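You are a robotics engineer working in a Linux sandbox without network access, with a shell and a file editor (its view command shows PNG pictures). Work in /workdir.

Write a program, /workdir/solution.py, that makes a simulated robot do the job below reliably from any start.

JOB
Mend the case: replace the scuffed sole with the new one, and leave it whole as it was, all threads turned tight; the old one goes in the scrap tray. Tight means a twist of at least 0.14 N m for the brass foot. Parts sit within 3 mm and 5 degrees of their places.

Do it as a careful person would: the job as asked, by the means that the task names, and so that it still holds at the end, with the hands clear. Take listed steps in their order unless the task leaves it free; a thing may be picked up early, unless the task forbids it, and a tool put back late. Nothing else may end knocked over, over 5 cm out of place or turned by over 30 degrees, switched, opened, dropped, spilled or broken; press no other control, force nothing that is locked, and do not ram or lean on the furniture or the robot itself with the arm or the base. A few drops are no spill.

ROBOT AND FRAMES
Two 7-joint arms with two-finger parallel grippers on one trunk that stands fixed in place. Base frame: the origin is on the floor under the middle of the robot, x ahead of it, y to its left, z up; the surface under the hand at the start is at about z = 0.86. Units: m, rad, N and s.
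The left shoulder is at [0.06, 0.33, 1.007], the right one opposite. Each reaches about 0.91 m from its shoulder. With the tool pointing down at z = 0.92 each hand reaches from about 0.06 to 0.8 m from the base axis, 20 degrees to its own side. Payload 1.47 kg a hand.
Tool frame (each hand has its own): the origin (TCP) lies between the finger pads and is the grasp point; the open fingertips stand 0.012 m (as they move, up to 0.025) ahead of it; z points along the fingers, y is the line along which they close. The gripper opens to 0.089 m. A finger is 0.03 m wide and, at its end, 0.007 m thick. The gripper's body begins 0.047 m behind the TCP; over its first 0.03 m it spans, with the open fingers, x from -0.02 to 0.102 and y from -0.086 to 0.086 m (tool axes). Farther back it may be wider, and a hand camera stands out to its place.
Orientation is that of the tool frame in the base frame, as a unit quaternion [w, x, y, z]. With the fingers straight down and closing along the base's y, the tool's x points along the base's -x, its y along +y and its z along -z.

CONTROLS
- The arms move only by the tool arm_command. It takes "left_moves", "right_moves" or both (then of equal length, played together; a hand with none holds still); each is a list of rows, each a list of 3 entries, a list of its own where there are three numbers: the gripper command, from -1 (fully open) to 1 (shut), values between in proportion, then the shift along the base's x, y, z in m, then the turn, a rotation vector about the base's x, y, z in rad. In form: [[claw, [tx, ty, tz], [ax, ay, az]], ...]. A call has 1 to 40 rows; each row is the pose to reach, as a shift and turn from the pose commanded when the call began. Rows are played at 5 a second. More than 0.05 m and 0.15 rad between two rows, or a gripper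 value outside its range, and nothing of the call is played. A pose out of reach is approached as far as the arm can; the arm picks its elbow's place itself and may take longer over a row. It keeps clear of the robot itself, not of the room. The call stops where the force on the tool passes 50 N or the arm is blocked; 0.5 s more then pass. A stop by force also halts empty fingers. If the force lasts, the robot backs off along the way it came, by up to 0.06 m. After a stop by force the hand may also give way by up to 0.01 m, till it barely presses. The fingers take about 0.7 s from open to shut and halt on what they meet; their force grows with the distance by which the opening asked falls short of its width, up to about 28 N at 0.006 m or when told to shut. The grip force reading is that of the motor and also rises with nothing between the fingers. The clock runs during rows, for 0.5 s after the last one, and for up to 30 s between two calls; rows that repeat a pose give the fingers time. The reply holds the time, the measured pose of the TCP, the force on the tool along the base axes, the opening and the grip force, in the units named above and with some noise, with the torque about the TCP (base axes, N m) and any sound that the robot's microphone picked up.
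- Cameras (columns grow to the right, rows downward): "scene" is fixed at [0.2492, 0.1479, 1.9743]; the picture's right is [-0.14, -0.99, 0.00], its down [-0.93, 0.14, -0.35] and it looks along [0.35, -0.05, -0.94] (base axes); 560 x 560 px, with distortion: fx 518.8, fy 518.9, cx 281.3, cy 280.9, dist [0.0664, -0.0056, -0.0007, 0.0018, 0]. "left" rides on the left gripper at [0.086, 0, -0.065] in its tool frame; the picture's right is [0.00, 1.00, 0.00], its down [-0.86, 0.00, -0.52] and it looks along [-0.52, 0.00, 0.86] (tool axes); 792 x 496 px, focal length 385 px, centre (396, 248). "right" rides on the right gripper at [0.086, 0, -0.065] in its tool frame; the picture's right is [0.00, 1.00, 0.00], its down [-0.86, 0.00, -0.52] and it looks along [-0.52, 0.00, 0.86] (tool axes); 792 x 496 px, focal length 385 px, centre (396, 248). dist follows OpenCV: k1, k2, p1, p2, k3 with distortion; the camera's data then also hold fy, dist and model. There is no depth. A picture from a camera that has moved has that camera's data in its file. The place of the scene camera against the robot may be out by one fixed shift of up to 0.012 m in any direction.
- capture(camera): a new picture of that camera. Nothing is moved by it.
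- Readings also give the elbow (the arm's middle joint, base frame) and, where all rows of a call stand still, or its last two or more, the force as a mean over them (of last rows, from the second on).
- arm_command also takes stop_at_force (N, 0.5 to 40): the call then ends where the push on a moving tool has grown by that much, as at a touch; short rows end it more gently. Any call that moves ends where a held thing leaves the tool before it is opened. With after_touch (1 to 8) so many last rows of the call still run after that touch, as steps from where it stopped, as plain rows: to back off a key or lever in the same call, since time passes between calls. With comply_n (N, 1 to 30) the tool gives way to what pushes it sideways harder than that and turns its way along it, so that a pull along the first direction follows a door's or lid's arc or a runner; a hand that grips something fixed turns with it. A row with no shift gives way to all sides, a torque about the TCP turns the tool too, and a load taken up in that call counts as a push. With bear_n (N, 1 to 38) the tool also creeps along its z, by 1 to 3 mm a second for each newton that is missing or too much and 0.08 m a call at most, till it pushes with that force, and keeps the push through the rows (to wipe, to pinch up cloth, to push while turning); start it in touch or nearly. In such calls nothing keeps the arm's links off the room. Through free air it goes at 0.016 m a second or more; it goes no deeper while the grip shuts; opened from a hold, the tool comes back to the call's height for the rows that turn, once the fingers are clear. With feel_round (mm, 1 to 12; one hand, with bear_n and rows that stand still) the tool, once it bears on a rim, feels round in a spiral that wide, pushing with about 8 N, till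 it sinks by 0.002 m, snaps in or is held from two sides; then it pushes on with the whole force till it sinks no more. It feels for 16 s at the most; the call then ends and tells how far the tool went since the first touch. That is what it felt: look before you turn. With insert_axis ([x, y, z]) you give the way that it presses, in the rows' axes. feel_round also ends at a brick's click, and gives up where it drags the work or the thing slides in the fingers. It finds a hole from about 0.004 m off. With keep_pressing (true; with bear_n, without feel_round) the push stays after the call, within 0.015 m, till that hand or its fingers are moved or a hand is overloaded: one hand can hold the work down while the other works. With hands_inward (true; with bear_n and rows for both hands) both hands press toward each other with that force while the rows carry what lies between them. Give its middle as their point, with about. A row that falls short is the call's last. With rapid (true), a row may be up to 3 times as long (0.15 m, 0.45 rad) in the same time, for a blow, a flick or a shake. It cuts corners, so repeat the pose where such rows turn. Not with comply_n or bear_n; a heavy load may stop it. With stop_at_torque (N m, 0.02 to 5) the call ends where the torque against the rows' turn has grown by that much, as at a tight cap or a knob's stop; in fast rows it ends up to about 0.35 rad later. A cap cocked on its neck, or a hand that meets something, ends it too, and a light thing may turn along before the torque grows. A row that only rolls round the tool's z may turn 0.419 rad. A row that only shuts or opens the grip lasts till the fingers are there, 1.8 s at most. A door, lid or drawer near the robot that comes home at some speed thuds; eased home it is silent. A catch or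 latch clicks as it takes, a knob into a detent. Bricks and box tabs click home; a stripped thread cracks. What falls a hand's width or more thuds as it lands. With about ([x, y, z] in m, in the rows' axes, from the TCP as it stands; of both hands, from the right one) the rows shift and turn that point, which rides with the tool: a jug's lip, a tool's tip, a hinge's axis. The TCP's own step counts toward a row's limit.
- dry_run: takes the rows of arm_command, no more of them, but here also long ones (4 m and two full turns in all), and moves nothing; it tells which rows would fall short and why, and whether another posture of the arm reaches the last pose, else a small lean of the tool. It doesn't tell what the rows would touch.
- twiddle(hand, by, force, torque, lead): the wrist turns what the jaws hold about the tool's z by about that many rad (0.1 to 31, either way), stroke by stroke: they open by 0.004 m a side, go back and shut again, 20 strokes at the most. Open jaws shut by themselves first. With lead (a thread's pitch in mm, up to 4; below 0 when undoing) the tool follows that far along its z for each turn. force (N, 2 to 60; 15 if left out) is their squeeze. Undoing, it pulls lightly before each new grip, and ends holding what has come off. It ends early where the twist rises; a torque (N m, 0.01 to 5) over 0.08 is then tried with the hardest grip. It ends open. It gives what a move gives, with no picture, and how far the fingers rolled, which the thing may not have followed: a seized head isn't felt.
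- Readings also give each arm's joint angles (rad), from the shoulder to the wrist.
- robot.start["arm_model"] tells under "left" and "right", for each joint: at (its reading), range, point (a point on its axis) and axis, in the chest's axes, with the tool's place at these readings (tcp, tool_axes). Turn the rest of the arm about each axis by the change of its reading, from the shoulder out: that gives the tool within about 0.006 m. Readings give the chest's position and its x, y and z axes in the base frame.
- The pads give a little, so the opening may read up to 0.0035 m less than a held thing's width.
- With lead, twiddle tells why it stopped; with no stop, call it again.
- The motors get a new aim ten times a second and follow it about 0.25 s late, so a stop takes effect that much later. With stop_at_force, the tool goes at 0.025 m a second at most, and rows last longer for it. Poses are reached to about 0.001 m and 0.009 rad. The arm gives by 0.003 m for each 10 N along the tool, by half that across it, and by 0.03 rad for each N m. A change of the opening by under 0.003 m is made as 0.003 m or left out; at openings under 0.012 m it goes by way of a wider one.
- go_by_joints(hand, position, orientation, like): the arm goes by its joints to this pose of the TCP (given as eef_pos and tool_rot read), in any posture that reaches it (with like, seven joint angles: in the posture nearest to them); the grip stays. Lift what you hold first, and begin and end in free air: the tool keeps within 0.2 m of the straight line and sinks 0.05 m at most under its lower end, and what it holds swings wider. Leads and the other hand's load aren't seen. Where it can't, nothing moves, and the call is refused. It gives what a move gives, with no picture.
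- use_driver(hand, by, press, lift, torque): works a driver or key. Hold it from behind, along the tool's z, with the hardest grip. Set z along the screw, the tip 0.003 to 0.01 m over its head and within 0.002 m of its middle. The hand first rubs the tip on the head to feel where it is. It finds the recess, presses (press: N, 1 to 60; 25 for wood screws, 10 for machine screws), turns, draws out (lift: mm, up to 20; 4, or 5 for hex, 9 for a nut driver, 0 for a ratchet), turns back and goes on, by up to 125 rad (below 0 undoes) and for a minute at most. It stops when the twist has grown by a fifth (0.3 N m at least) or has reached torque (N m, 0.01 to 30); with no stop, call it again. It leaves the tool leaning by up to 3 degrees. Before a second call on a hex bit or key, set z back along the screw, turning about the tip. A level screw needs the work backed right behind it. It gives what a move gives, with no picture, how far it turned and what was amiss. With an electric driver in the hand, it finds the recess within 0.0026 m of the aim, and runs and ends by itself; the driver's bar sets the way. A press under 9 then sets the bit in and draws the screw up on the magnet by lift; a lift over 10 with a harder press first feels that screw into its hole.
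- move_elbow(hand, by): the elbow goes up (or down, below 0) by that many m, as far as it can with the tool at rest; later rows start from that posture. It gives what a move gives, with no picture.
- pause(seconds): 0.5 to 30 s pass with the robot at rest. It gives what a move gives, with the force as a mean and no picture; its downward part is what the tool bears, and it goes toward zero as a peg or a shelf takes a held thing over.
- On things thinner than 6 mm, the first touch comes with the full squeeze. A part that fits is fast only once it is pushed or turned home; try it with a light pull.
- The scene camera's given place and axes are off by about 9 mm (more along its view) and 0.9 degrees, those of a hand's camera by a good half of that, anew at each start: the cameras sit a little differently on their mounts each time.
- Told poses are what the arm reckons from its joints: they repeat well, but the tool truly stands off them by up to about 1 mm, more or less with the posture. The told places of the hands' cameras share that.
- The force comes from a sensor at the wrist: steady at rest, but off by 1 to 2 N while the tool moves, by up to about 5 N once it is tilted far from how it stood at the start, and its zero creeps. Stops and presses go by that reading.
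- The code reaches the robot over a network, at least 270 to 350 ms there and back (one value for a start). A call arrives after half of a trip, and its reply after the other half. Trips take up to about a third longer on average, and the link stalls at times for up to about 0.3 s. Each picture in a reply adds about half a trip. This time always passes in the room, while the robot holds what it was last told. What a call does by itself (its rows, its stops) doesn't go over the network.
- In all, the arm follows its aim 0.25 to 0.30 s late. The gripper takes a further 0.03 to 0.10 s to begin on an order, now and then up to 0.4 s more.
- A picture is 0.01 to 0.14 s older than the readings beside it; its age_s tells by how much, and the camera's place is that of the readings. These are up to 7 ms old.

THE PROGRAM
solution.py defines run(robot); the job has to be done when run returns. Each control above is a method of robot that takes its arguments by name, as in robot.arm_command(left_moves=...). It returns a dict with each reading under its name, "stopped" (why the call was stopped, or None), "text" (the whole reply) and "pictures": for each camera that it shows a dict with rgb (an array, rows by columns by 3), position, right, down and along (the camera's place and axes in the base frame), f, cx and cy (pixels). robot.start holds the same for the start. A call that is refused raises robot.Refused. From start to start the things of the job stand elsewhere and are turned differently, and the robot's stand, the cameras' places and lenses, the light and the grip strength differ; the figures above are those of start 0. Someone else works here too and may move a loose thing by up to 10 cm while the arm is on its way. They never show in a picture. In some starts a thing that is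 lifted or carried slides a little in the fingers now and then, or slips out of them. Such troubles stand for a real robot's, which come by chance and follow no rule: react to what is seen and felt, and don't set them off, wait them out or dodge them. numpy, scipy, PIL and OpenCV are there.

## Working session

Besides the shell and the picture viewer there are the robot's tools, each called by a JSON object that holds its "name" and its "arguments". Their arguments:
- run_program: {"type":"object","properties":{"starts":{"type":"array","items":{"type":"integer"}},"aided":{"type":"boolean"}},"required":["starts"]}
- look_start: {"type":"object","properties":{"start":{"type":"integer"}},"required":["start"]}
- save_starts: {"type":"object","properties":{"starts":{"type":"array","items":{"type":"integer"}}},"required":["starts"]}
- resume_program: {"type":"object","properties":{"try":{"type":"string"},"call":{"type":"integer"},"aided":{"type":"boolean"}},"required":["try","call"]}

Start 0 reads:
clock: 0.0
left_eef_pos: [0.3766, 0.1067, 1.1534]
left_tool_rot: [0.0, 0.0, 1.0, 0.0]
left_ft_force: [0.1, 0.0, -0.2]
left_torque: [-0.01, 0.01, -0.01]
left_finger_gap: 0.0888
left_grasp_force: 0.0
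left_joint angles: [0.733, -0.267, -0.098, 1.778, -0.026, 1.628, -2.503]
left_elbow: [0.0439, 0.352, 1.3032]
right_eef_pos: [0.366, -0.1397, 1.2256]
right_tool_rot: [0.0, 0.0, 1.0, 0.0]
right_ft_force: [-0.2, 0.0, 0.2]
right_torque: [-0.01, -0.02, 0.0]
right_finger_gap: 0.0888
right_grasp_force: 0.2
right_joint angles: [1.087, -0.288, -0.396, 1.548, -0.113, 1.857, -2.468]
right_elbow: [0.0609, -0.3722, 1.3021]
chest position: [0.0002, -0.0001, 1.0068]
chest axes: [[1.0, 0.0, 0.0], [0.0, 1.0, 0.0], [0.0, 0.0, 1.0]]
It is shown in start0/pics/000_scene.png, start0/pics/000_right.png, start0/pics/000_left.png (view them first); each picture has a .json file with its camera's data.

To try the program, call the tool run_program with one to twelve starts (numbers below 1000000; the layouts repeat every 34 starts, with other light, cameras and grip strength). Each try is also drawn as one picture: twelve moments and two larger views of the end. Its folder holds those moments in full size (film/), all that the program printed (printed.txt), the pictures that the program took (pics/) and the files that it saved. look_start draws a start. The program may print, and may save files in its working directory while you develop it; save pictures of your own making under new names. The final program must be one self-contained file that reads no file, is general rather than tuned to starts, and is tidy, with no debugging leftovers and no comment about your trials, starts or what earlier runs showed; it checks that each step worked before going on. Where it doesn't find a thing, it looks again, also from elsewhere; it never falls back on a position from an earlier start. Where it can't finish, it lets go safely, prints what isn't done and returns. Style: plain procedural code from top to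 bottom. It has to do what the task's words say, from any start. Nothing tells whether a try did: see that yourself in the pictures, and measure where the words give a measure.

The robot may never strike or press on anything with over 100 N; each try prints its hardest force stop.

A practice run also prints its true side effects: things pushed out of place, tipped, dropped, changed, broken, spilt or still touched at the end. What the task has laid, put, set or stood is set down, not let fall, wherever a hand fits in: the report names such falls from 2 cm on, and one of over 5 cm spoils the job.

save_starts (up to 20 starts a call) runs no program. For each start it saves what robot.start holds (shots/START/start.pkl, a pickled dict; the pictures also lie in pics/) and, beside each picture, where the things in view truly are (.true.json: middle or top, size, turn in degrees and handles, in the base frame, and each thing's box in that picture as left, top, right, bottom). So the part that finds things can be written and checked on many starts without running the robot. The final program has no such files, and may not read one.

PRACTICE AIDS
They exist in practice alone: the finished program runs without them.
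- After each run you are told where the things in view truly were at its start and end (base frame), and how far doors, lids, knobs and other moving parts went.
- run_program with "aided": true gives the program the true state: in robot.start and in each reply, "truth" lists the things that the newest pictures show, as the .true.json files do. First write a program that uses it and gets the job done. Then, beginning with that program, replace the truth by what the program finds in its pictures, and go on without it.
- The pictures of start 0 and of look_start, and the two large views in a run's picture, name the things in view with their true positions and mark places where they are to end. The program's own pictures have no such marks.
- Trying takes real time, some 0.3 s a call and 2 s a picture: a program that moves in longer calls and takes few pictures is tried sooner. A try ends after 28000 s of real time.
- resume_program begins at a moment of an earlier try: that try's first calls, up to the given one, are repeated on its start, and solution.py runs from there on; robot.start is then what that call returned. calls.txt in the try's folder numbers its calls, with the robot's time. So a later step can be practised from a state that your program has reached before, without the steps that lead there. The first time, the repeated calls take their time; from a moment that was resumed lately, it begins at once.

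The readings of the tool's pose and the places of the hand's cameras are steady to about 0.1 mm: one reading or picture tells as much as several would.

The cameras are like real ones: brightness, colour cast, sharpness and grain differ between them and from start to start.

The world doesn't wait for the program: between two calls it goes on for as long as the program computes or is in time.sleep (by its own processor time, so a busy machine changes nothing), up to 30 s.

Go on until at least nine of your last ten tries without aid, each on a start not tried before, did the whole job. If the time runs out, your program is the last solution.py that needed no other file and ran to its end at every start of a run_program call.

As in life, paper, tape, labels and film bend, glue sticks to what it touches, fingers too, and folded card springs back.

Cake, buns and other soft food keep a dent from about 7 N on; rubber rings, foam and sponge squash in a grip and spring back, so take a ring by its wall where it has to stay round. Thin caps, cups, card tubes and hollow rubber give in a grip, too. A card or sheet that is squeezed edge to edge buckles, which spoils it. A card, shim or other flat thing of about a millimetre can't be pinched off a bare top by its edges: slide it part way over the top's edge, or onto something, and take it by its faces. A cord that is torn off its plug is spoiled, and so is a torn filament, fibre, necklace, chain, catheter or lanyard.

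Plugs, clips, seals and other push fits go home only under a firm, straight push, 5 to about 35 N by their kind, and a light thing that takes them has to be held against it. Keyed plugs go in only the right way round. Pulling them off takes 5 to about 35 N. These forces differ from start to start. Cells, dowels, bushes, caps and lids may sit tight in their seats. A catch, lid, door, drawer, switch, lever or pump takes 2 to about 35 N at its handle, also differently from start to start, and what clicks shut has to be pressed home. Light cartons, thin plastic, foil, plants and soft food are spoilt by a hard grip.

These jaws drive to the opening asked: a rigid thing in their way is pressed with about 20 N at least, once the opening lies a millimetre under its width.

```bash
cd /workdir; ls -laR . | head -50; cat start0/pics/*.json; nproc; free -g; python3 -c "import cv2, scipy, numpy; print(cv2.__version__, scipy.__version__, numpy.__version__)"
```

```text
.:
total 16
drwxr-xr-x  4 agent agent 4096 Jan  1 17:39 .
drwxr-xr-x 22 root  root  4096 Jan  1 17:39 ..
drwxr-xr-x  2 agent agent 4096 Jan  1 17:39 pics
drwxr-xr-x  3 agent agent 4096 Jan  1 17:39 start0

./pics:
total 8
drwxr-xr-x 2 agent agent 4096 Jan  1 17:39 .
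drwxr-xr-x 4 agent agent 4096 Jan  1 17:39 ..

./start0:
total 12
drwxr-xr-x 3 agent agent 4096 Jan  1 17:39 .
drwxr-xr-x 4 agent agent 4096 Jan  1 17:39 ..
drwxr-xr-x 2 agent agent 4096 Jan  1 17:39 pics

./start0/pics:
total 1404
drwxr-xr-x 2 agent agent   4096 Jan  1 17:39 .
drwxr-xr-x 3 agent agent   4096 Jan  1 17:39 ..
-rw-r--r-- 1 agent agent    195 Jan  1  1970 000_left.json
-rw-r--r-- 1 agent agent 582059 Jan  1  1970 000_left.png
-rw-r--r-- 1 agent agent    196 Jan  1  1970 000_right.json
-rw-r--r-- 1 agent agent 425252 Jan  1  1970 000_right.png
-rw-r--r-- 1 agent agent    277 Jan  1  1970 000_scene.json
-rw-r--r-- 1 agent agent 404034 Jan  1  1970 000_scene.png
{"position": [0.2905, 0.1068, 1.218], "right": [-0.0005, 1.0, 0.0012], "down": [0.8558, -0.0001, 0.5171], "along": [0.5172, 0.0012, -0.8558], "f": 384.8, "cx": 396.0, "cy": 248.0, "age_s": 0.021}{"position": [0.2799, -0.1392, 1.2905], "right": [-0.0017, 1.0, 0.0012], "down": [0.8553, 0.0009, 0.5181], "along": [0.5181, 0.0019, -0.8553], "f": 384.8, "cx": 396.0, "cy": 248.0, "age_s": 0.028}{"position": [0.2492, 0.1479, 1.9743], "right": [-0.1448, -0.9895, 0.0], "down": [-0.9265, 0.1356, -0.351], "along": [0.3473, -0.0508, -0.9364], "f": 518.8, "cx": 281.3, "cy": 280.9, "fy": 518.9, "dist": [0.0664, -0.0056, -0.0007, 0.0018, 0], "model": "radial", "age_s": 0.029}2
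               total        used        free      shared  buff/cache   available
Mem:               3           0           3           0           0           3
Swap:              0           0           0
4.12.0 1.16.1 2.3.5
```

View /workdir/start0/pics/000_scene.png

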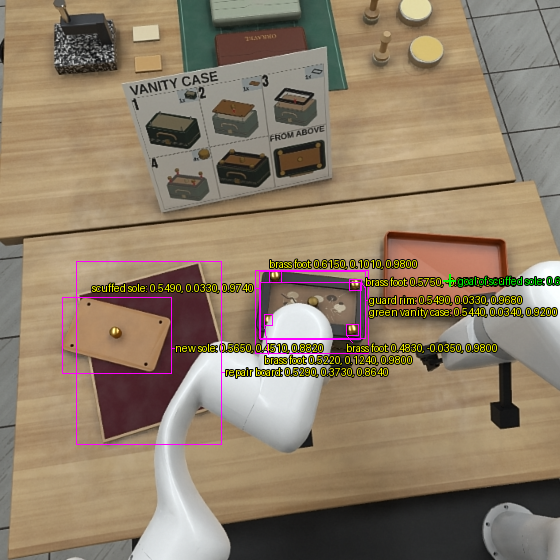

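View /workdir/start0/pics/000_left.png

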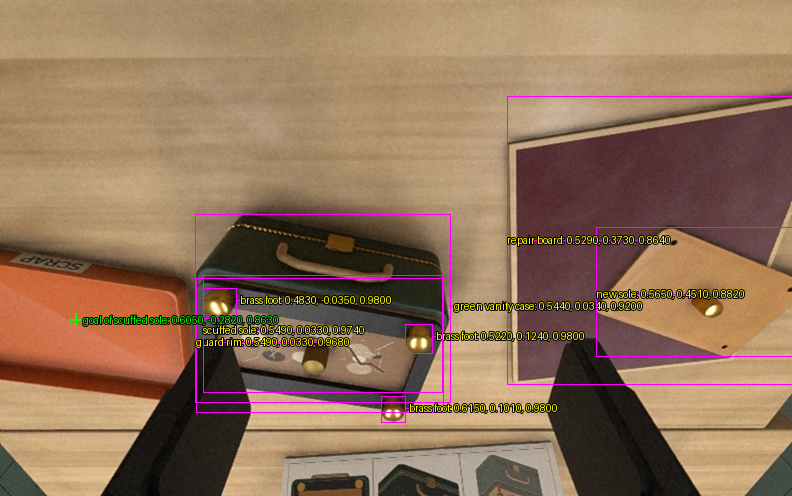

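View /workdir/start0/pics/000_right.png

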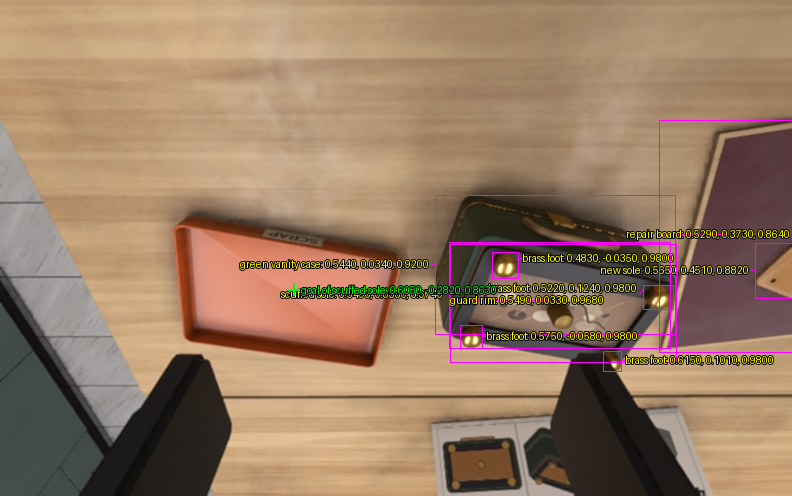

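{"name": "save_starts", "arguments": {"starts": [0,1,2,3,4,5,6,7,8,9,10,11,12,13,14,15,16,17,18,19]}}

```text
shots/0: start.pkl, pics/000_scene.true.json, pics/000_right.true.json, pics/000_left.true.json
shots/1: start.pkl, pics/000_scene.true.json, pics/000_right.true.json, pics/000_left.true.json
shots/2: start.pkl, pics/000_scene.true.json, pics/000_right.true.json, pics/000_left.true.json
shots/3: start.pkl, pics/000_scene.true.json, pics/000_right.true.json, pics/000_left.true.json
shots/4: start.pkl, pics/000_scene.true.json, pics/000_right.true.json, pics/000_left.true.json
shots/5: start.pkl, pics/000_scene.true.json, pics/000_right.true.json, pics/000_left.true.json
shots/6: start.pkl, pics/000_scene.true.json, pics/000_right.true.json, pics/000_left.true.json
shots/7: start.pkl, pics/000_scene.true.json, pics/000_right.true.json, pics/000_left.true.json
shots/8: start.pkl, pics/000_scene.true.json, pics/000_right.true.json, pics/000_left.true.json
shots/9: start.pkl, pics/000_scene.true.json, pics/000_right.true.json, pics/000_left.true.json
shots/10: start.pkl, pics/000_scene.true.json, pics/000_right.true.json, pics/000_left.true.json
shots/11: start.pkl, pics/000_scene.true.json, pics/000_right.true.json, pics/000_left.true.json
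shots/12: start.pkl, pics/000_scene.true.json, pics/000_right.true.json, pics/000_left.true.json
shots/13: start.pkl, pics/000_scene.true.json, pics/000_right.true.json, pics/000_left.true.json
shots/14: start.pkl, pics/000_scene.true.json, pics/000_right.true.json, pics/000_left.true.json
shots/15: start.pkl, pics/000_scene.true.json, pics/000_right.true.json, pics/000_left.true.json
shots/16: start.pkl, pics/000_scene.true.json, pics/000_right.true.json, pics/000_left.true.json
shots/17: start.pkl, pics/000_scene.true.json, pics/000_right.true.json, pics/000_left.true.json
shots/18: start.pkl, pics/000_scene.true.json, pics/000_right.true.json, pics/000_left.true.json
shots/19: start.pkl, pics/000_scene.true.json, pics/000_right.true.json, pics/000_left.true.json
```

{"name": "save_starts", "arguments": {"starts": [20,21,22,23,24,25,26,27,28,29,30,31,32,33]}}

```text
shots/20: start.pkl, pics/000_scene.true.json, pics/000_right.true.json, pics/000_left.true.json
shots/21: start.pkl, pics/000_scene.true.json, pics/000_right.true.json, pics/000_left.true.json
shots/22: start.pkl, pics/000_scene.true.json, pics/000_right.true.json, pics/000_left.true.json
shots/23: start.pkl, pics/000_scene.true.json, pics/000_right.true.json, pics/000_left.true.json
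shots/24: start.pkl, pics/000_scene.true.json, pics/000_right.true.json, pics/000_left.true.json
shots/25: start.pkl, pics/000_scene.true.json, pics/000_right.true.json, pics/000_left.true.json
shots/26: start.pkl, pics/000_scene.true.json, pics/000_right.true.json, pics/000_left.true.json
shots/27: start.pkl, pics/000_scene.true.json, pics/000_right.true.json, pics/000_left.true.json
shots/28: start.pkl, pics/000_scene.true.json, pics/000_right.true.json, pics/000_left.true.json
shots/29: start.pkl, pics/000_scene.true.json, pics/000_right.true.json, pics/000_left.true.json
shots/30: start.pkl, pics/000_scene.true.json, pics/000_right.true.json, pics/000_left.true.json
shots/31: start.pkl, pics/000_scene.true.json, pics/000_right.true.json, pics/000_left.true.json
shots/32: start.pkl, pics/000_scene.true.json, pics/000_right.true.json, pics/000_left.true.json
shots/33: start.pkl, pics/000_scene.true.json, pics/000_right.true.json, pics/000_left.true.json
```

```bash
cd /workdir; ls shots/0 shots/0/pics; cat shots/0/pics/000_scene.true.json; echo; python3 -c "
import pickle
d=pickle.load(open('shots/0/start.pkl','rb'))
for k,v in d.items():
    if k=='pictures':
        for c,p in v.items(): print(c,{a:(b if a!='rgb' else b.shape) for a,b in p.items()})
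    else: print(k,repr(v))
"
```

```text
shots/0:
pics
start.pkl

shots/0/pics:
000_left.json
000_left.png
000_left.true.json
000_right.json
000_right.png
000_right.true.json
000_scene.json
000_scene.png
000_scene.true.json
{"time_s": 0.0, "things": [{"name": "green vanity case", "centre": [0.544, 0.034, 0.92], "size": [0.22, 0.144, 0.12], "yaw": -104.0, "tilt": 0, "foot_top_z": [0.86, 0.98], "box": [255, 270, 368, 353]}, {"name": "new sole", "centre": [0.565, 0.451, 0.882], "size": [0.206, 0.121, 0.028], "yaw": -112.0, "tilt": 0, "foot_top_z": [0.868, 0.896], "box": [62, 297, 171, 373]}, {"name": "guard rim", "centre": [0.549, 0.033, 0.968], "size": [0.206, 0.121, 0.007], "yaw": -104.0, "tilt": 0, "foot_top_z": [0.965, 0.972], "box": [259, 271, 365, 338]}, {"name": "brass foot", "centre": [0.522, 0.124, 0.98], "size": [0.022, 0.022, 0.016], "yaw": -104.0, "tilt": 0, "foot_top_z": [0.972, 0.988], "box": [264, 314, 272, 325]}, {"name": "brass foot", "centre": [0.483, -0.035, 0.98], "size": [0.022, 0.022, 0.016], "yaw": -104.0, "tilt": 0, "foot_top_z": [0.972, 0.988], "box": [346, 324, 358, 335]}, {"name": "brass foot", "centre": [0.615, 0.101, 0.98], "size": [0.022, 0.022, 0.016], "yaw": -104.0, "tilt": 0, "foot_top_z": [0.972, 0.988], "box": [269, 270, 281, 282]}, {"name": "brass foot", "centre": [0.575, -0.058, 0.98], "size": [0.022, 0.022, 0.016], "yaw": -104.0, "tilt": 0, "foot_top_z": [0.972, 0.988], "box": [349, 279, 361, 290]}, {"name": "scuffed sole", "centre": [0.549, 0.033, 0.974], "size": [0.206, 0.121, 0.028], "yaw": -104.0, "tilt": 0, "foot_top_z": [0.96, 0.988], "box": [260, 282, 360, 339]}, {"name": "scrap tray", "top": [0.605, -0.282, 0.863], "size": [0.26, 0.18], "yaw": -102.0}, {"name": "repair board", "centre": [0.529, 0.373, 0.864], "size": [0.28, 0.33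, 0.008], "yaw": -81.0, "tilt": 0, "foot_top_z": [0.86, 0.868], "box": [76, 261, 221, 444]}]}
stopped None
text 'clock: 0.0\nleft_eef_pos: [0.3766, 0.1067, 1.1534]\nleft_tool_rot: [0.0, 0.0, 1.0, 0.0]\nleft_ft_force: [0.1, 0.0, -0.2]\nleft_torque: [-0.01, 0.01, -0.01]\nleft_finger_gap: 0.0888\nleft_grasp_force: 0.0\nleft_joint angles: [0.733, -0.267, -0.098, 1.778, -0.026, 1.628, -2.503]\nleft_elbow: [0.0439, 0.352, 1.3032]\nright_eef_pos: [0.366, -0.1397, 1.2256]\nright_tool_rot: [0.0, 0.0, 1.0, 0.0]\nright_ft_force: [-0.2, 0.0, 0.2]\nright_torque: [-0.01, -0.02, 0.0]\nright_finger_gap: 0.0888\nright_grasp_force: 0.2\nright_joint angles: [1.087, -0.288, -0.396, 1.548, -0.113, 1.857, -2.468]\nright_elbow: [0.0609, -0.3722, 1.3021]\nchest position: [0.0002, -0.0001, 1.0068]\nchest axes: [[1.0, 0.0, 0.0], [0.0, 1.0, 0.0], [0.0, 0.0, 1.0]]'
clock 0.0
left_eef_pos [0.3766, 0.1067, 1.1534]
left_tool_rot [0.0, 0.0, 1.0, 0.0]
left_ft_force [0.1, 0.0, -0.2]
left_torque [-0.01, 0.01, -0.01]
left_finger_gap 0.0888
left_grasp_force 0.0
left_joint angles [0.733, -0.267, -0.098, 1.778, -0.026, 1.628, -2.503]
left_elbow [0.0439, 0.352, 1.3032]
right_eef_pos [0.366, -0.1397, 1.2256]
right_tool_rot [0.0, 0.0, 1.0, 0.0]
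right_ft_force [-0.2, 0.0, 0.2]
right_torque [-0.01, -0.02, 0.0]
right_finger_gap 0.0888
right_grasp_force 0.2
right_joint angles [1.087, -0.288, -0.396, 1.548, -0.113, 1.857, -2.468]
right_elbow [0.0609, -0.3722, 1.3021]
chest position [0.0002, -0.0001, 1.0068]
chest axes [[1.0, 0.0, 0.0], [0.0, 1.0, 0.0], [0.0, 0.0, 1.0]]
scene {'position': array([0.2492, 0.1479, 1.9743]), 'right': array([-0.1448, -0.9895,  0.    ]), 'down': array([-0.9265,  0.1356, -0.351 ]), 'along': array([ 0.3473, -0.0508, -0.9364]), 'f': 518.8, 'cx': 281.3, 'cy': 280.9, 'fy': 518.9, 'dist': array([ 0.0664, -0.0056, -0.0007,  0.0018,  0.    ]), 'model': 'radial', 'age_s': 0.029, 'rgb': (560, 560, 3)}
right {'position': array([ 0.2799, -0.1392,  1.2905]), 'right': array([-0.0017,  1.    ,  0.0012]), 'down': array([0.8553, 0.0009, 0.5181]), 'along': array([ 0.5181,  0.0019, -0.8553]), 'f': 384.8, 'cx': 396.0, 'cy': 248.0, 'age_s': 0.028, 'rgb': (496, 792, 3)}
left {'position': array([0.2905, 0.1068, 1.218 ]), 'right': array([-5.0e-04,  1.0e+00,  1.2e-03]), 'down': array([ 8.558e-01, -1.000e-04,  5.171e-01]), 'along': array([ 0.5172,  0.0012, -0.8558]), 'f': 384.8, 'cx': 396.0, 'cy': 248.0, 'age_s': 0.021, 'rgb': (496, 792, 3)}
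arm_model {'left': {'at': [0.73374, -0.26634, -0.09687, 1.77919, -0.02548, 1.62822, -2.50333], 'range': [[-3.05433, 3.05433], [-2.02458, 2.05949], [-3.05433, 3.05433], [-0.05236, 3.15905], [-3.05433, 3.05433], [-1.65806, 3.10669], [-3.05433, 3.05433]], 'point': [[0.06, 0.33, 0.0], [0.06, 0.33, 0.0], [0.0027, 0.3816, 0.2827], [0.0436, 0.3517, 0.2964], [0.3157, 0.152, 0.3932], [0.3157, 0.152, 0.3932], [0.3767, 0.1067, 0.2962]], 'axis': [[0.0, 0.0, -1.0], [0.6697, 0.7426, 0.0], [0.1955, -0.1763, -0.9647], [0.5973, 0.8016, -0.0255], [-0.8015, 0.5953, -0.0568], [0.5963, 0.8028, 0.0001], [0.0004, -0.0004, 1.0]], 'slides': [False, False, False, False, False, False, False], 'tcp': [0.3766, 0.1067, 0.1464], 'tool_axes': [[-1.0, 0.0006, 0.0004], [0.0006, 1.0, 0.0004], [-0.0004, 0.0004, -1.0]]}, 'right': {'at': [1.08699, -0.28711, -0.39567, 1.54863, -0.11414, 1.85651, -2.46859], 'range': [[-3.05433, 3.05433], [-2.02458, 2.05949], [-3.05433, 3.05433], [-0.05236, 3.15905], [-3.05433, 3.05433], [-1.65806, 3.10669], [-3.05433, 3.05433]], 'point': [[0.06, -0.33, 0.0], [0.06, -0.33, 0.0], [0.0214, -0.4035, 0.281], [0.0609, -0.3717, 0.2947], [0.3062, -0.1872, 0.4653], [0.3062, -0.1872, 0.4653], [0.3657, -0.1398, 0.3684]], 'axis': [[0.0, 0.0, 1.0], [-0.8852, 0.4652, 0.0], [-0.1317, -0.2507, 0.9591], [-0.6449, 0.7565, 0.1092], [0.7498, 0.5984, 0.2825], [-0.6238, 0.7816, -0.0001], [0.0006, 0.0003, -1.0]], 'slides': [False, False, False, False, False, False, False], 'tcp': [0.3658, -0.1398, 0.2186], 'tool_axes': [[-1.0, -0.0005, -0.0006], [-0.0005, 1.0, 0.0003], [0.0006, 0.0003, -1.0]]}}
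```

```bash
cd /workdir; python3 -c "
import json,pickle,numpy as np
for s in range(34):
    t=json.load(open(f'shots/{s}/pics/000_scene.true.json'))['things']
    d=pickle.load(open(f'shots/{s}/start.pkl','rb'))
    print(s, 'L',d['left_eef_pos'],'R',d['right_eef_pos'], 'chest',d['chest position'], 'cam',d['scene']['position'] if 'scene' in d else d['pictures']['scene']['position'])
    for x in t:
        print('    ',x['name'],x.get('centre',x.get('top')),x['size'],x['yaw'],x.get('foot_top_z'))
" > all.txt; head -120 all.txt
python3 -c "
import cv2,numpy as np,pickle
ims=[]
for s in range(34):
    d=pickle.load(open(f'shots/{s}/start.pkl','rb'))
    p=d['pictures']['scene'] if 'pictures' in d else d['scene']
    im=p['rgb'][:,:,::-1].copy()
    cv2.putText(im,str(s),(10,30),0,1,(0,255,255),2)
    ims.append(cv2.resize(im,(500,500)))
while len(ims)<36: ims.append(ims[0]*0)
for k in range(3):
    cv2.imwrite(f'pics/m{k}.png',np.vstack([np.hstack(ims[k*12+r*4:k*12+r*4+4]) for r in range(3)]))
"
```

```text
0 L [0.3766, 0.1067, 1.1534] R [0.366, -0.1397, 1.2256] chest [0.0002, -0.0001, 1.0068] cam [0.2492 0.1479 1.9743]
     green vanity case [0.544, 0.034, 0.92] [0.22, 0.144, 0.12] -104.0 [0.86, 0.98]
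     new sole [0.565, 0.451, 0.882] [0.206, 0.121, 0.028] -112.0 [0.868, 0.896]
     guard rim [0.549, 0.033, 0.968] [0.206, 0.121, 0.007] -104.0 [0.965, 0.972]
     brass foot [0.522, 0.124, 0.98] [0.022, 0.022, 0.016] -104.0 [0.972, 0.988]
     brass foot [0.483, -0.035, 0.98] [0.022, 0.022, 0.016] -104.0 [0.972, 0.988]
     brass foot [0.615, 0.101, 0.98] [0.022, 0.022, 0.016] -104.0 [0.972, 0.988]
     brass foot [0.575, -0.058, 0.98] [0.022, 0.022, 0.016] -104.0 [0.972, 0.988]
     scuffed sole [0.549, 0.033, 0.974] [0.206, 0.121, 0.028] -104.0 [0.96, 0.988]
     scrap tray [0.605, -0.282, 0.863] [0.26, 0.18] -102.0 None
     repair board [0.529, 0.373, 0.864] [0.28, 0.33, 0.008] -81.0 [0.86, 0.868]
1 L [0.3098, 0.0821, 1.2459] R [0.3501, -0.1747, 1.1716] chest [-0.0, 0.0001, 1.0071] cam [ 0.3591 -0.0673  1.9957]
     green vanity case [0.579, 0.034, 0.92] [0.22, 0.144, 0.12] -97.0 [0.86, 0.98]
     new sole [0.648, 0.447, 0.882] [0.206, 0.121, 0.028] 138.0 [0.868, 0.896]
     guard rim [0.584, 0.033, 0.968] [0.206, 0.121, 0.007] -97.0 [0.965, 0.972]
     brass foot [0.547, 0.12, 0.98] [0.022, 0.022, 0.016] -97.0 [0.972, 0.988]
     brass foot [0.526, -0.042, 0.98] [0.022, 0.022, 0.016] -97.0 [0.972, 0.988]
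     brass foot [0.641, 0.108, 0.98] [0.022, 0.022, 0.016] -97.0 [0.972, 0.988]
     brass foot [0.62, -0.054, 0.98] [0.022, 0.022, 0.016] -97.0 [0.972, 0.988]
     scuffed sole [0.584, 0.033, 0.974] [0.206, 0.121, 0.028] -97.0 [0.96, 0.988]
     scrap tray [0.509, -0.286, 0.863] [0.26, 0.18] -78.0 None
     scrap tray [0.509, -0.286, 0.875] [0.27, 0.19, 0.03] -78.0 [0.86, 0.89]
2 L [0.3553, 0.1653, 1.2494] R [0.3705, -0.1273, 1.2341] chest [0.0, 0.0001, 1.0069] cam [0.2936 0.1946 1.9183]
     green vanity case [0.606, 0.074, 0.92] [0.22, 0.144, 0.12] -89.0 [0.86, 0.98]
     new sole [0.534, 0.379, 0.882] [0.206, 0.121, 0.028] -100.0 [0.868, 0.896]
     guard rim [0.61, 0.074, 0.968] [0.206, 0.121, 0.007] -89.0 [0.965, 0.972]
     brass foot [0.561, 0.155, 0.98] [0.022, 0.022, 0.016] -89.0 [0.972, 0.988]
     brass foot [0.565, -0.009, 0.98] [0.022, 0.022, 0.016] -89.0 [0.972, 0.988]
     brass foot [0.656, 0.158, 0.98] [0.022, 0.022, 0.016] -89.0 [0.972, 0.988]
     brass foot [0.66, -0.006, 0.98] [0.022, 0.022, 0.016] -89.0 [0.972, 0.988]
     scuffed sole [0.61, 0.074, 0.974] [0.206, 0.121, 0.028] -89.0 [0.96, 0.988]
     scrap tray [0.525, -0.243, 0.863] [0.26, 0.18] -65.0 None
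     scrap tray [0.525, -0.243, 0.875] [0.27, 0.19, 0.03] -65.0 [0.86, 0.89]
3 L [0.3225, 0.2223, 1.2375] R [0.3825, -0.0814, 1.1543] chest [-0.0001, -0.0001, 1.0068] cam [ 0.235  -0.17    2.2172]
     green vanity case [0.634, 0.181, 0.92] [0.22, 0.144, 0.12] -110.0 [0.86, 0.98]
     new sole [0.669, 0.453, 0.882] [0.206, 0.121, 0.028] -28.0 [0.868, 0.896]
     guard rim [0.638, 0.179, 0.968] [0.206, 0.121, 0.007] -110.0 [0.965, 0.972]
     brass foot [0.622, 0.273, 0.98] [0.022, 0.022, 0.016] -110.0 [0.972, 0.988]
     brass foot [0.566, 0.119, 0.98] [0.022, 0.022, 0.016] -110.0 [0.972, 0.988]
     brass foot [0.711, 0.24, 0.98] [0.022, 0.022, 0.016] -110.0 [0.972, 0.988]
     brass foot [0.655, 0.086, 0.98] [0.022, 0.022, 0.016] -110.0 [0.972, 0.988]
     scuffed sole [0.638, 0.179, 0.974] [0.206, 0.121, 0.028] -110.0 [0.96, 0.988]
     scrap tray [0.606, -0.136, 0.863] [0.26, 0.18] -87.0 None
     scrap tray [0.606, -0.136, 0.875] [0.27, 0.19, 0.03] -87.0 [0.86, 0.89]
4 L [0.2416, 0.2101, 1.2375] R [0.3853, -0.0723, 1.1962] chest [-0.0001, 0.0, 1.0069] cam [0.4092 0.4702 1.9243]
     green vanity case [0.609, 0.214, 0.92] [0.22, 0.144, 0.12] -84.0 [0.86, 0.98]
     new sole [0.758, 0.554, 0.882] [0.206, 0.121, 0.028] -27.0 [0.868, 0.896]
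     guard rim [0.613, 0.215, 0.968] [0.206, 0.121, 0.007] -84.0 [0.965, 0.972]
     brass foot [0.557, 0.291, 0.98] [0.022, 0.022, 0.016] -84.0 [0.972, 0.988]
     brass foot [0.575, 0.128, 0.98] [0.022, 0.022, 0.016] -84.0 [0.972, 0.988]
     brass foot [0.651, 0.301, 0.98] [0.022, 0.022, 0.016] -84.0 [0.972, 0.988]
     brass foot [0.669, 0.138, 0.98] [0.022, 0.022, 0.016] -84.0 [0.972, 0.988]
     scuffed sole [0.613, 0.215, 0.974] [0.206, 0.121, 0.028] -84.0 [0.96, 0.988]
     scrap tray [0.576, -0.098, 0.863] [0.26, 0.18] -95.0 None
     scrap tray [0.576, -0.098, 0.875] [0.27, 0.19, 0.03] -95.0 [0.86, 0.89]
5 L [0.3515, 0.1732, 1.2119] R [0.3551, -0.1651, 1.2066] chest [-0.0001, 0.0, 1.0069] cam [-0.0752  0.9094  1.6988]
     green vanity case [0.563, 0.041, 0.92] [0.22, 0.144, 0.12] -66.0 [0.86, 0.98]
     new sole [0.546, 0.353, 0.882] [0.206, 0.121, 0.028] -142.0 [0.868, 0.896]
     guard rim [0.567, 0.043, 0.968] [0.206, 0.121, 0.007] -66.0 [0.965, 0.972]
     brass foot [0.491, 0.099, 0.98] [0.022, 0.022, 0.016] -66.0 [0.972, 0.988]
     brass foot [0.557, -0.052, 0.98] [0.022, 0.022, 0.016] -66.0 [0.972, 0.988]
     brass foot [0.578, 0.137, 0.98] [0.022, 0.022, 0.016] -66.0 [0.972, 0.988]
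     brass foot [0.644, -0.013, 0.98] [0.022, 0.022, 0.016] -66.0 [0.972, 0.988]
     scuffed sole [0.567, 0.043, 0.974] [0.206, 0.121, 0.028] -66.0 [0.96, 0.988]
     scrap tray [0.568, -0.263, 0.863] [0.26, 0.18] -72.0 None
     scrap tray [0.568, -0.263, 0.875] [0.27, 0.19, 0.03] -72.0 [0.86, 0.89]
     repair board [0.536, 0.361, 0.864] [0.28, 0.33, 0.008] -97.0 [0.86, 0.868]
6 L [0.3578, 0.1592, 1.1817] R [0.3765, -0.1101, 1.2312] chest [0.0001, -0.0001, 1.007] cam [ 0.4418 -0.1001  1.9789]
     green vanity case [0.586, 0.097, 0.92] [0.22, 0.144, 0.12] -102.0 [0.86, 0.98]
     new sole [0.718, 0.452, 0.882] [0.206, 0.121, 0.028] 110.0 [0.868, 0.896]
     guard rim [0.59, 0.096, 0.968] [0.206, 0.121, 0.007] -102.0 [0.965, 0.972]
     brass foot [0.562, 0.186, 0.98] [0.022, 0.022, 0.016] -102.0 [0.972, 0.988]
     brass foot [0.527, 0.026, 0.98] [0.022, 0.022, 0.016] -102.0 [0.972, 0.988]
     brass foot [0.654, 0.166, 0.98] [0.022, 0.022, 0.016] -102.0 [0.972, 0.988]
     brass foot [0.619, 0.006, 0.98] [0.022, 0.022, 0.016] -102.0 [0.972, 0.988]
     scuffed sole [0.59, 0.096, 0.974] [0.206, 0.121, 0.028] -102.0 [0.96, 0.988]
     scrap tray [0.677, -0.223, 0.863] [0.26, 0.18] -108.0 None
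7 L [0.3509, 0.1741, 1.2287] R [0.314, -0.0616, 1.2369] chest [-0.0, -0.0, 1.0068] cam [ 0.429  -0.0949  1.9223]
     green vanity case [0.532, 0.143, 0.92] [0.22, 0.144, 0.12] -105.0 [0.86, 0.98]
     new sole [0.639, 0.503, 0.882] [0.206, 0.121, 0.028] 180.0 [0.868, 0.896]
     guard rim [0.536, 0.141, 0.968] [0.206, 0.121, 0.007] -105.0 [0.965, 0.972]
     brass foot [0.512, 0.233, 0.98] [0.022, 0.022, 0.016] -105.0 [0.972, 0.988]
     brass foot [0.469, 0.075, 0.98] [0.022, 0.022, 0.016] -105.0 [0.972, 0.988]
     brass foot [0.604, 0.208, 0.98] [0.022, 0.022, 0.016] -105.0 [0.972, 0.988]
     brass foot [0.561, 0.05, 0.98] [0.022, 0.022, 0.016] -105.0 [0.972, 0.988]
     scuffed sole [0.536, 0.141, 0.974] [0.206, 0.121, 0.028] -105.0 [0.96, 0.988]
     scrap tray [0.565, -0.165, 0.863] [0.26, 0.18] -86.0 None
8 L [0.3373, 0.1983, 1.1417] R [0.3761, -0.1092, 1.2045] chest [0.0, -0.0001, 1.0071] cam [ 0.2488 -0.0056  1.9736]
     green vanity case [0.522, 0.151, 0.92] [0.22, 0.144, 0.12] -140.0 [0.86, 0.98]
     new sole [0.699, 0.522, 0.882] [0.206, 0.121, 0.028] -140.0 [0.868, 0.896]
     guard rim [0.525, 0.147, 0.968] [0.206, 0.121, 0.007] -140.0 [0.965, 0.972]
     brass foot [0.557, 0.237, 0.98] [0.022, 0.022, 0.016] -140.0 [0.972, 0.988]
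     brass foot [0.431, 0.131, 0.98] [0.022, 0.022, 0.016] -140.0 [0.972, 0.988]
     brass foot [0.618, 0.164, 0.98] [0.022, 0.022, 0.016] -140.0 [0.972, 0.988]
     brass foot [0.492, 0.058, 0.98] [0.022, 0.022, 0.016] -140.0 [0.972, 0.988]
     scuffed sole [0.525, 0.147, 0.974] [0.206, 0.121, 0.028] -140.0 [0.96, 0.988]
     scrap tray [0.728, -0.18, 0.863] [0.26, 0.18] -92.0 None
9 L [0.3533, 0.1688, 1.1482] R [0.3792, -0.0979, 1.2293] chest [-0.0001, 0.0, 1.0069] cam [0.4091 0.273  1.9976]
     green vanity case [0.547, 0.143, 0.92] [0.22, 0.144, 0.12] -53.0 [0.86, 0.98]
     new sole [0.569, 0.498, 0.882] [0.206, 0.121, 0.028] -134.0 [0.868, 0.896]
     guard rim [0.55, 0.146, 0.968] [0.206, 0.121, 0.007] -53.0 [0.965, 0.972]
     brass foot [0.463, 0.183, 0.98] [0.022, 0.022, 0.016] -53.0 [0.972, 0.988]
     brass foot [0.561, 0.052, 0.98] [0.022, 0.022, 0.016] -53.0 [0.972, 0.988]
     brass foot [0.54, 0.24, 0.98] [0.022, 0.022, 0.016] -53.0 [0.972, 0.988]
     brass foot [0.637, 0.108, 0.98] [0.022, 0.022, 0.016] -53.0 [0.972, 0.988]
     scuffed sole [0.55, 0.146, 0.974] [0.206, 0.121, 0.028] -53.0 [0.96, 0.988]
     scrap tray [0.588, -0.192, 0.863] [0.26, 0.18] -60.0 None
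     scrap tray [0.588, -0.192, 0.875] [0.27, 0.19, 0.03] -60.0 [0.86, 0.89]
10 L [0.3499, 0.176, 1.1503] R [0.3712, -0.1254, 1.1552] chest [0.0, -0.0001, 1.0069] cam [ 0.3577 -0.3029  1.8124]
     green vanity case [0.576, 0.156, 0.92] [0.22, 0.144, 0.12] -107.0 [0.86, 0.98]
     new sole [0.713, 0.556, 0.882] [0.206, 0.121, 0.028] -98.0 [0.868, 0.896]
     guard rim [0.581, 0.155, 0.968] [0.206, 0.121, 0.007] -107.0 [0.965, 0.972]
     brass foot [0.559, 0.247, 0.98] [0.022, 0.022, 0.016] -107.0 [0.972, 0.988]
     brass foot [0.511, 0.09, 0.98] [0.022, 0.022, 0.016] -107.0 [0.972, 0.988]
     brass foot [0.65, 0.219, 0.98] [0.022, 0.022, 0.016] -107.0 [0.972, 0.988]
     brass foot [0.602, 0.062, 0.98] [0.022, 0.022, 0.016] -107.0 [0.972, 0.988]
     scuffed sole [0.581, 0.155, 0.974] [0.206, 0.121, 0.028] -107.0 [0.96, 0.988]
     scrap tray [0.633, -0.136, 0.863] [0.26, 0.18] -91.0 None
     scrap tray [0.633, -0.136, 0.875] [0.27, 0.19, 0.03] -91.0 [0.86, 0.89]
11 L [0.3812, 0.0892, 1.212] R [0.346, -0.184, 1.2411] chest [0.0, -0.0, 1.0071] cam [ 0.3948 -0.2686  1.9354]
```

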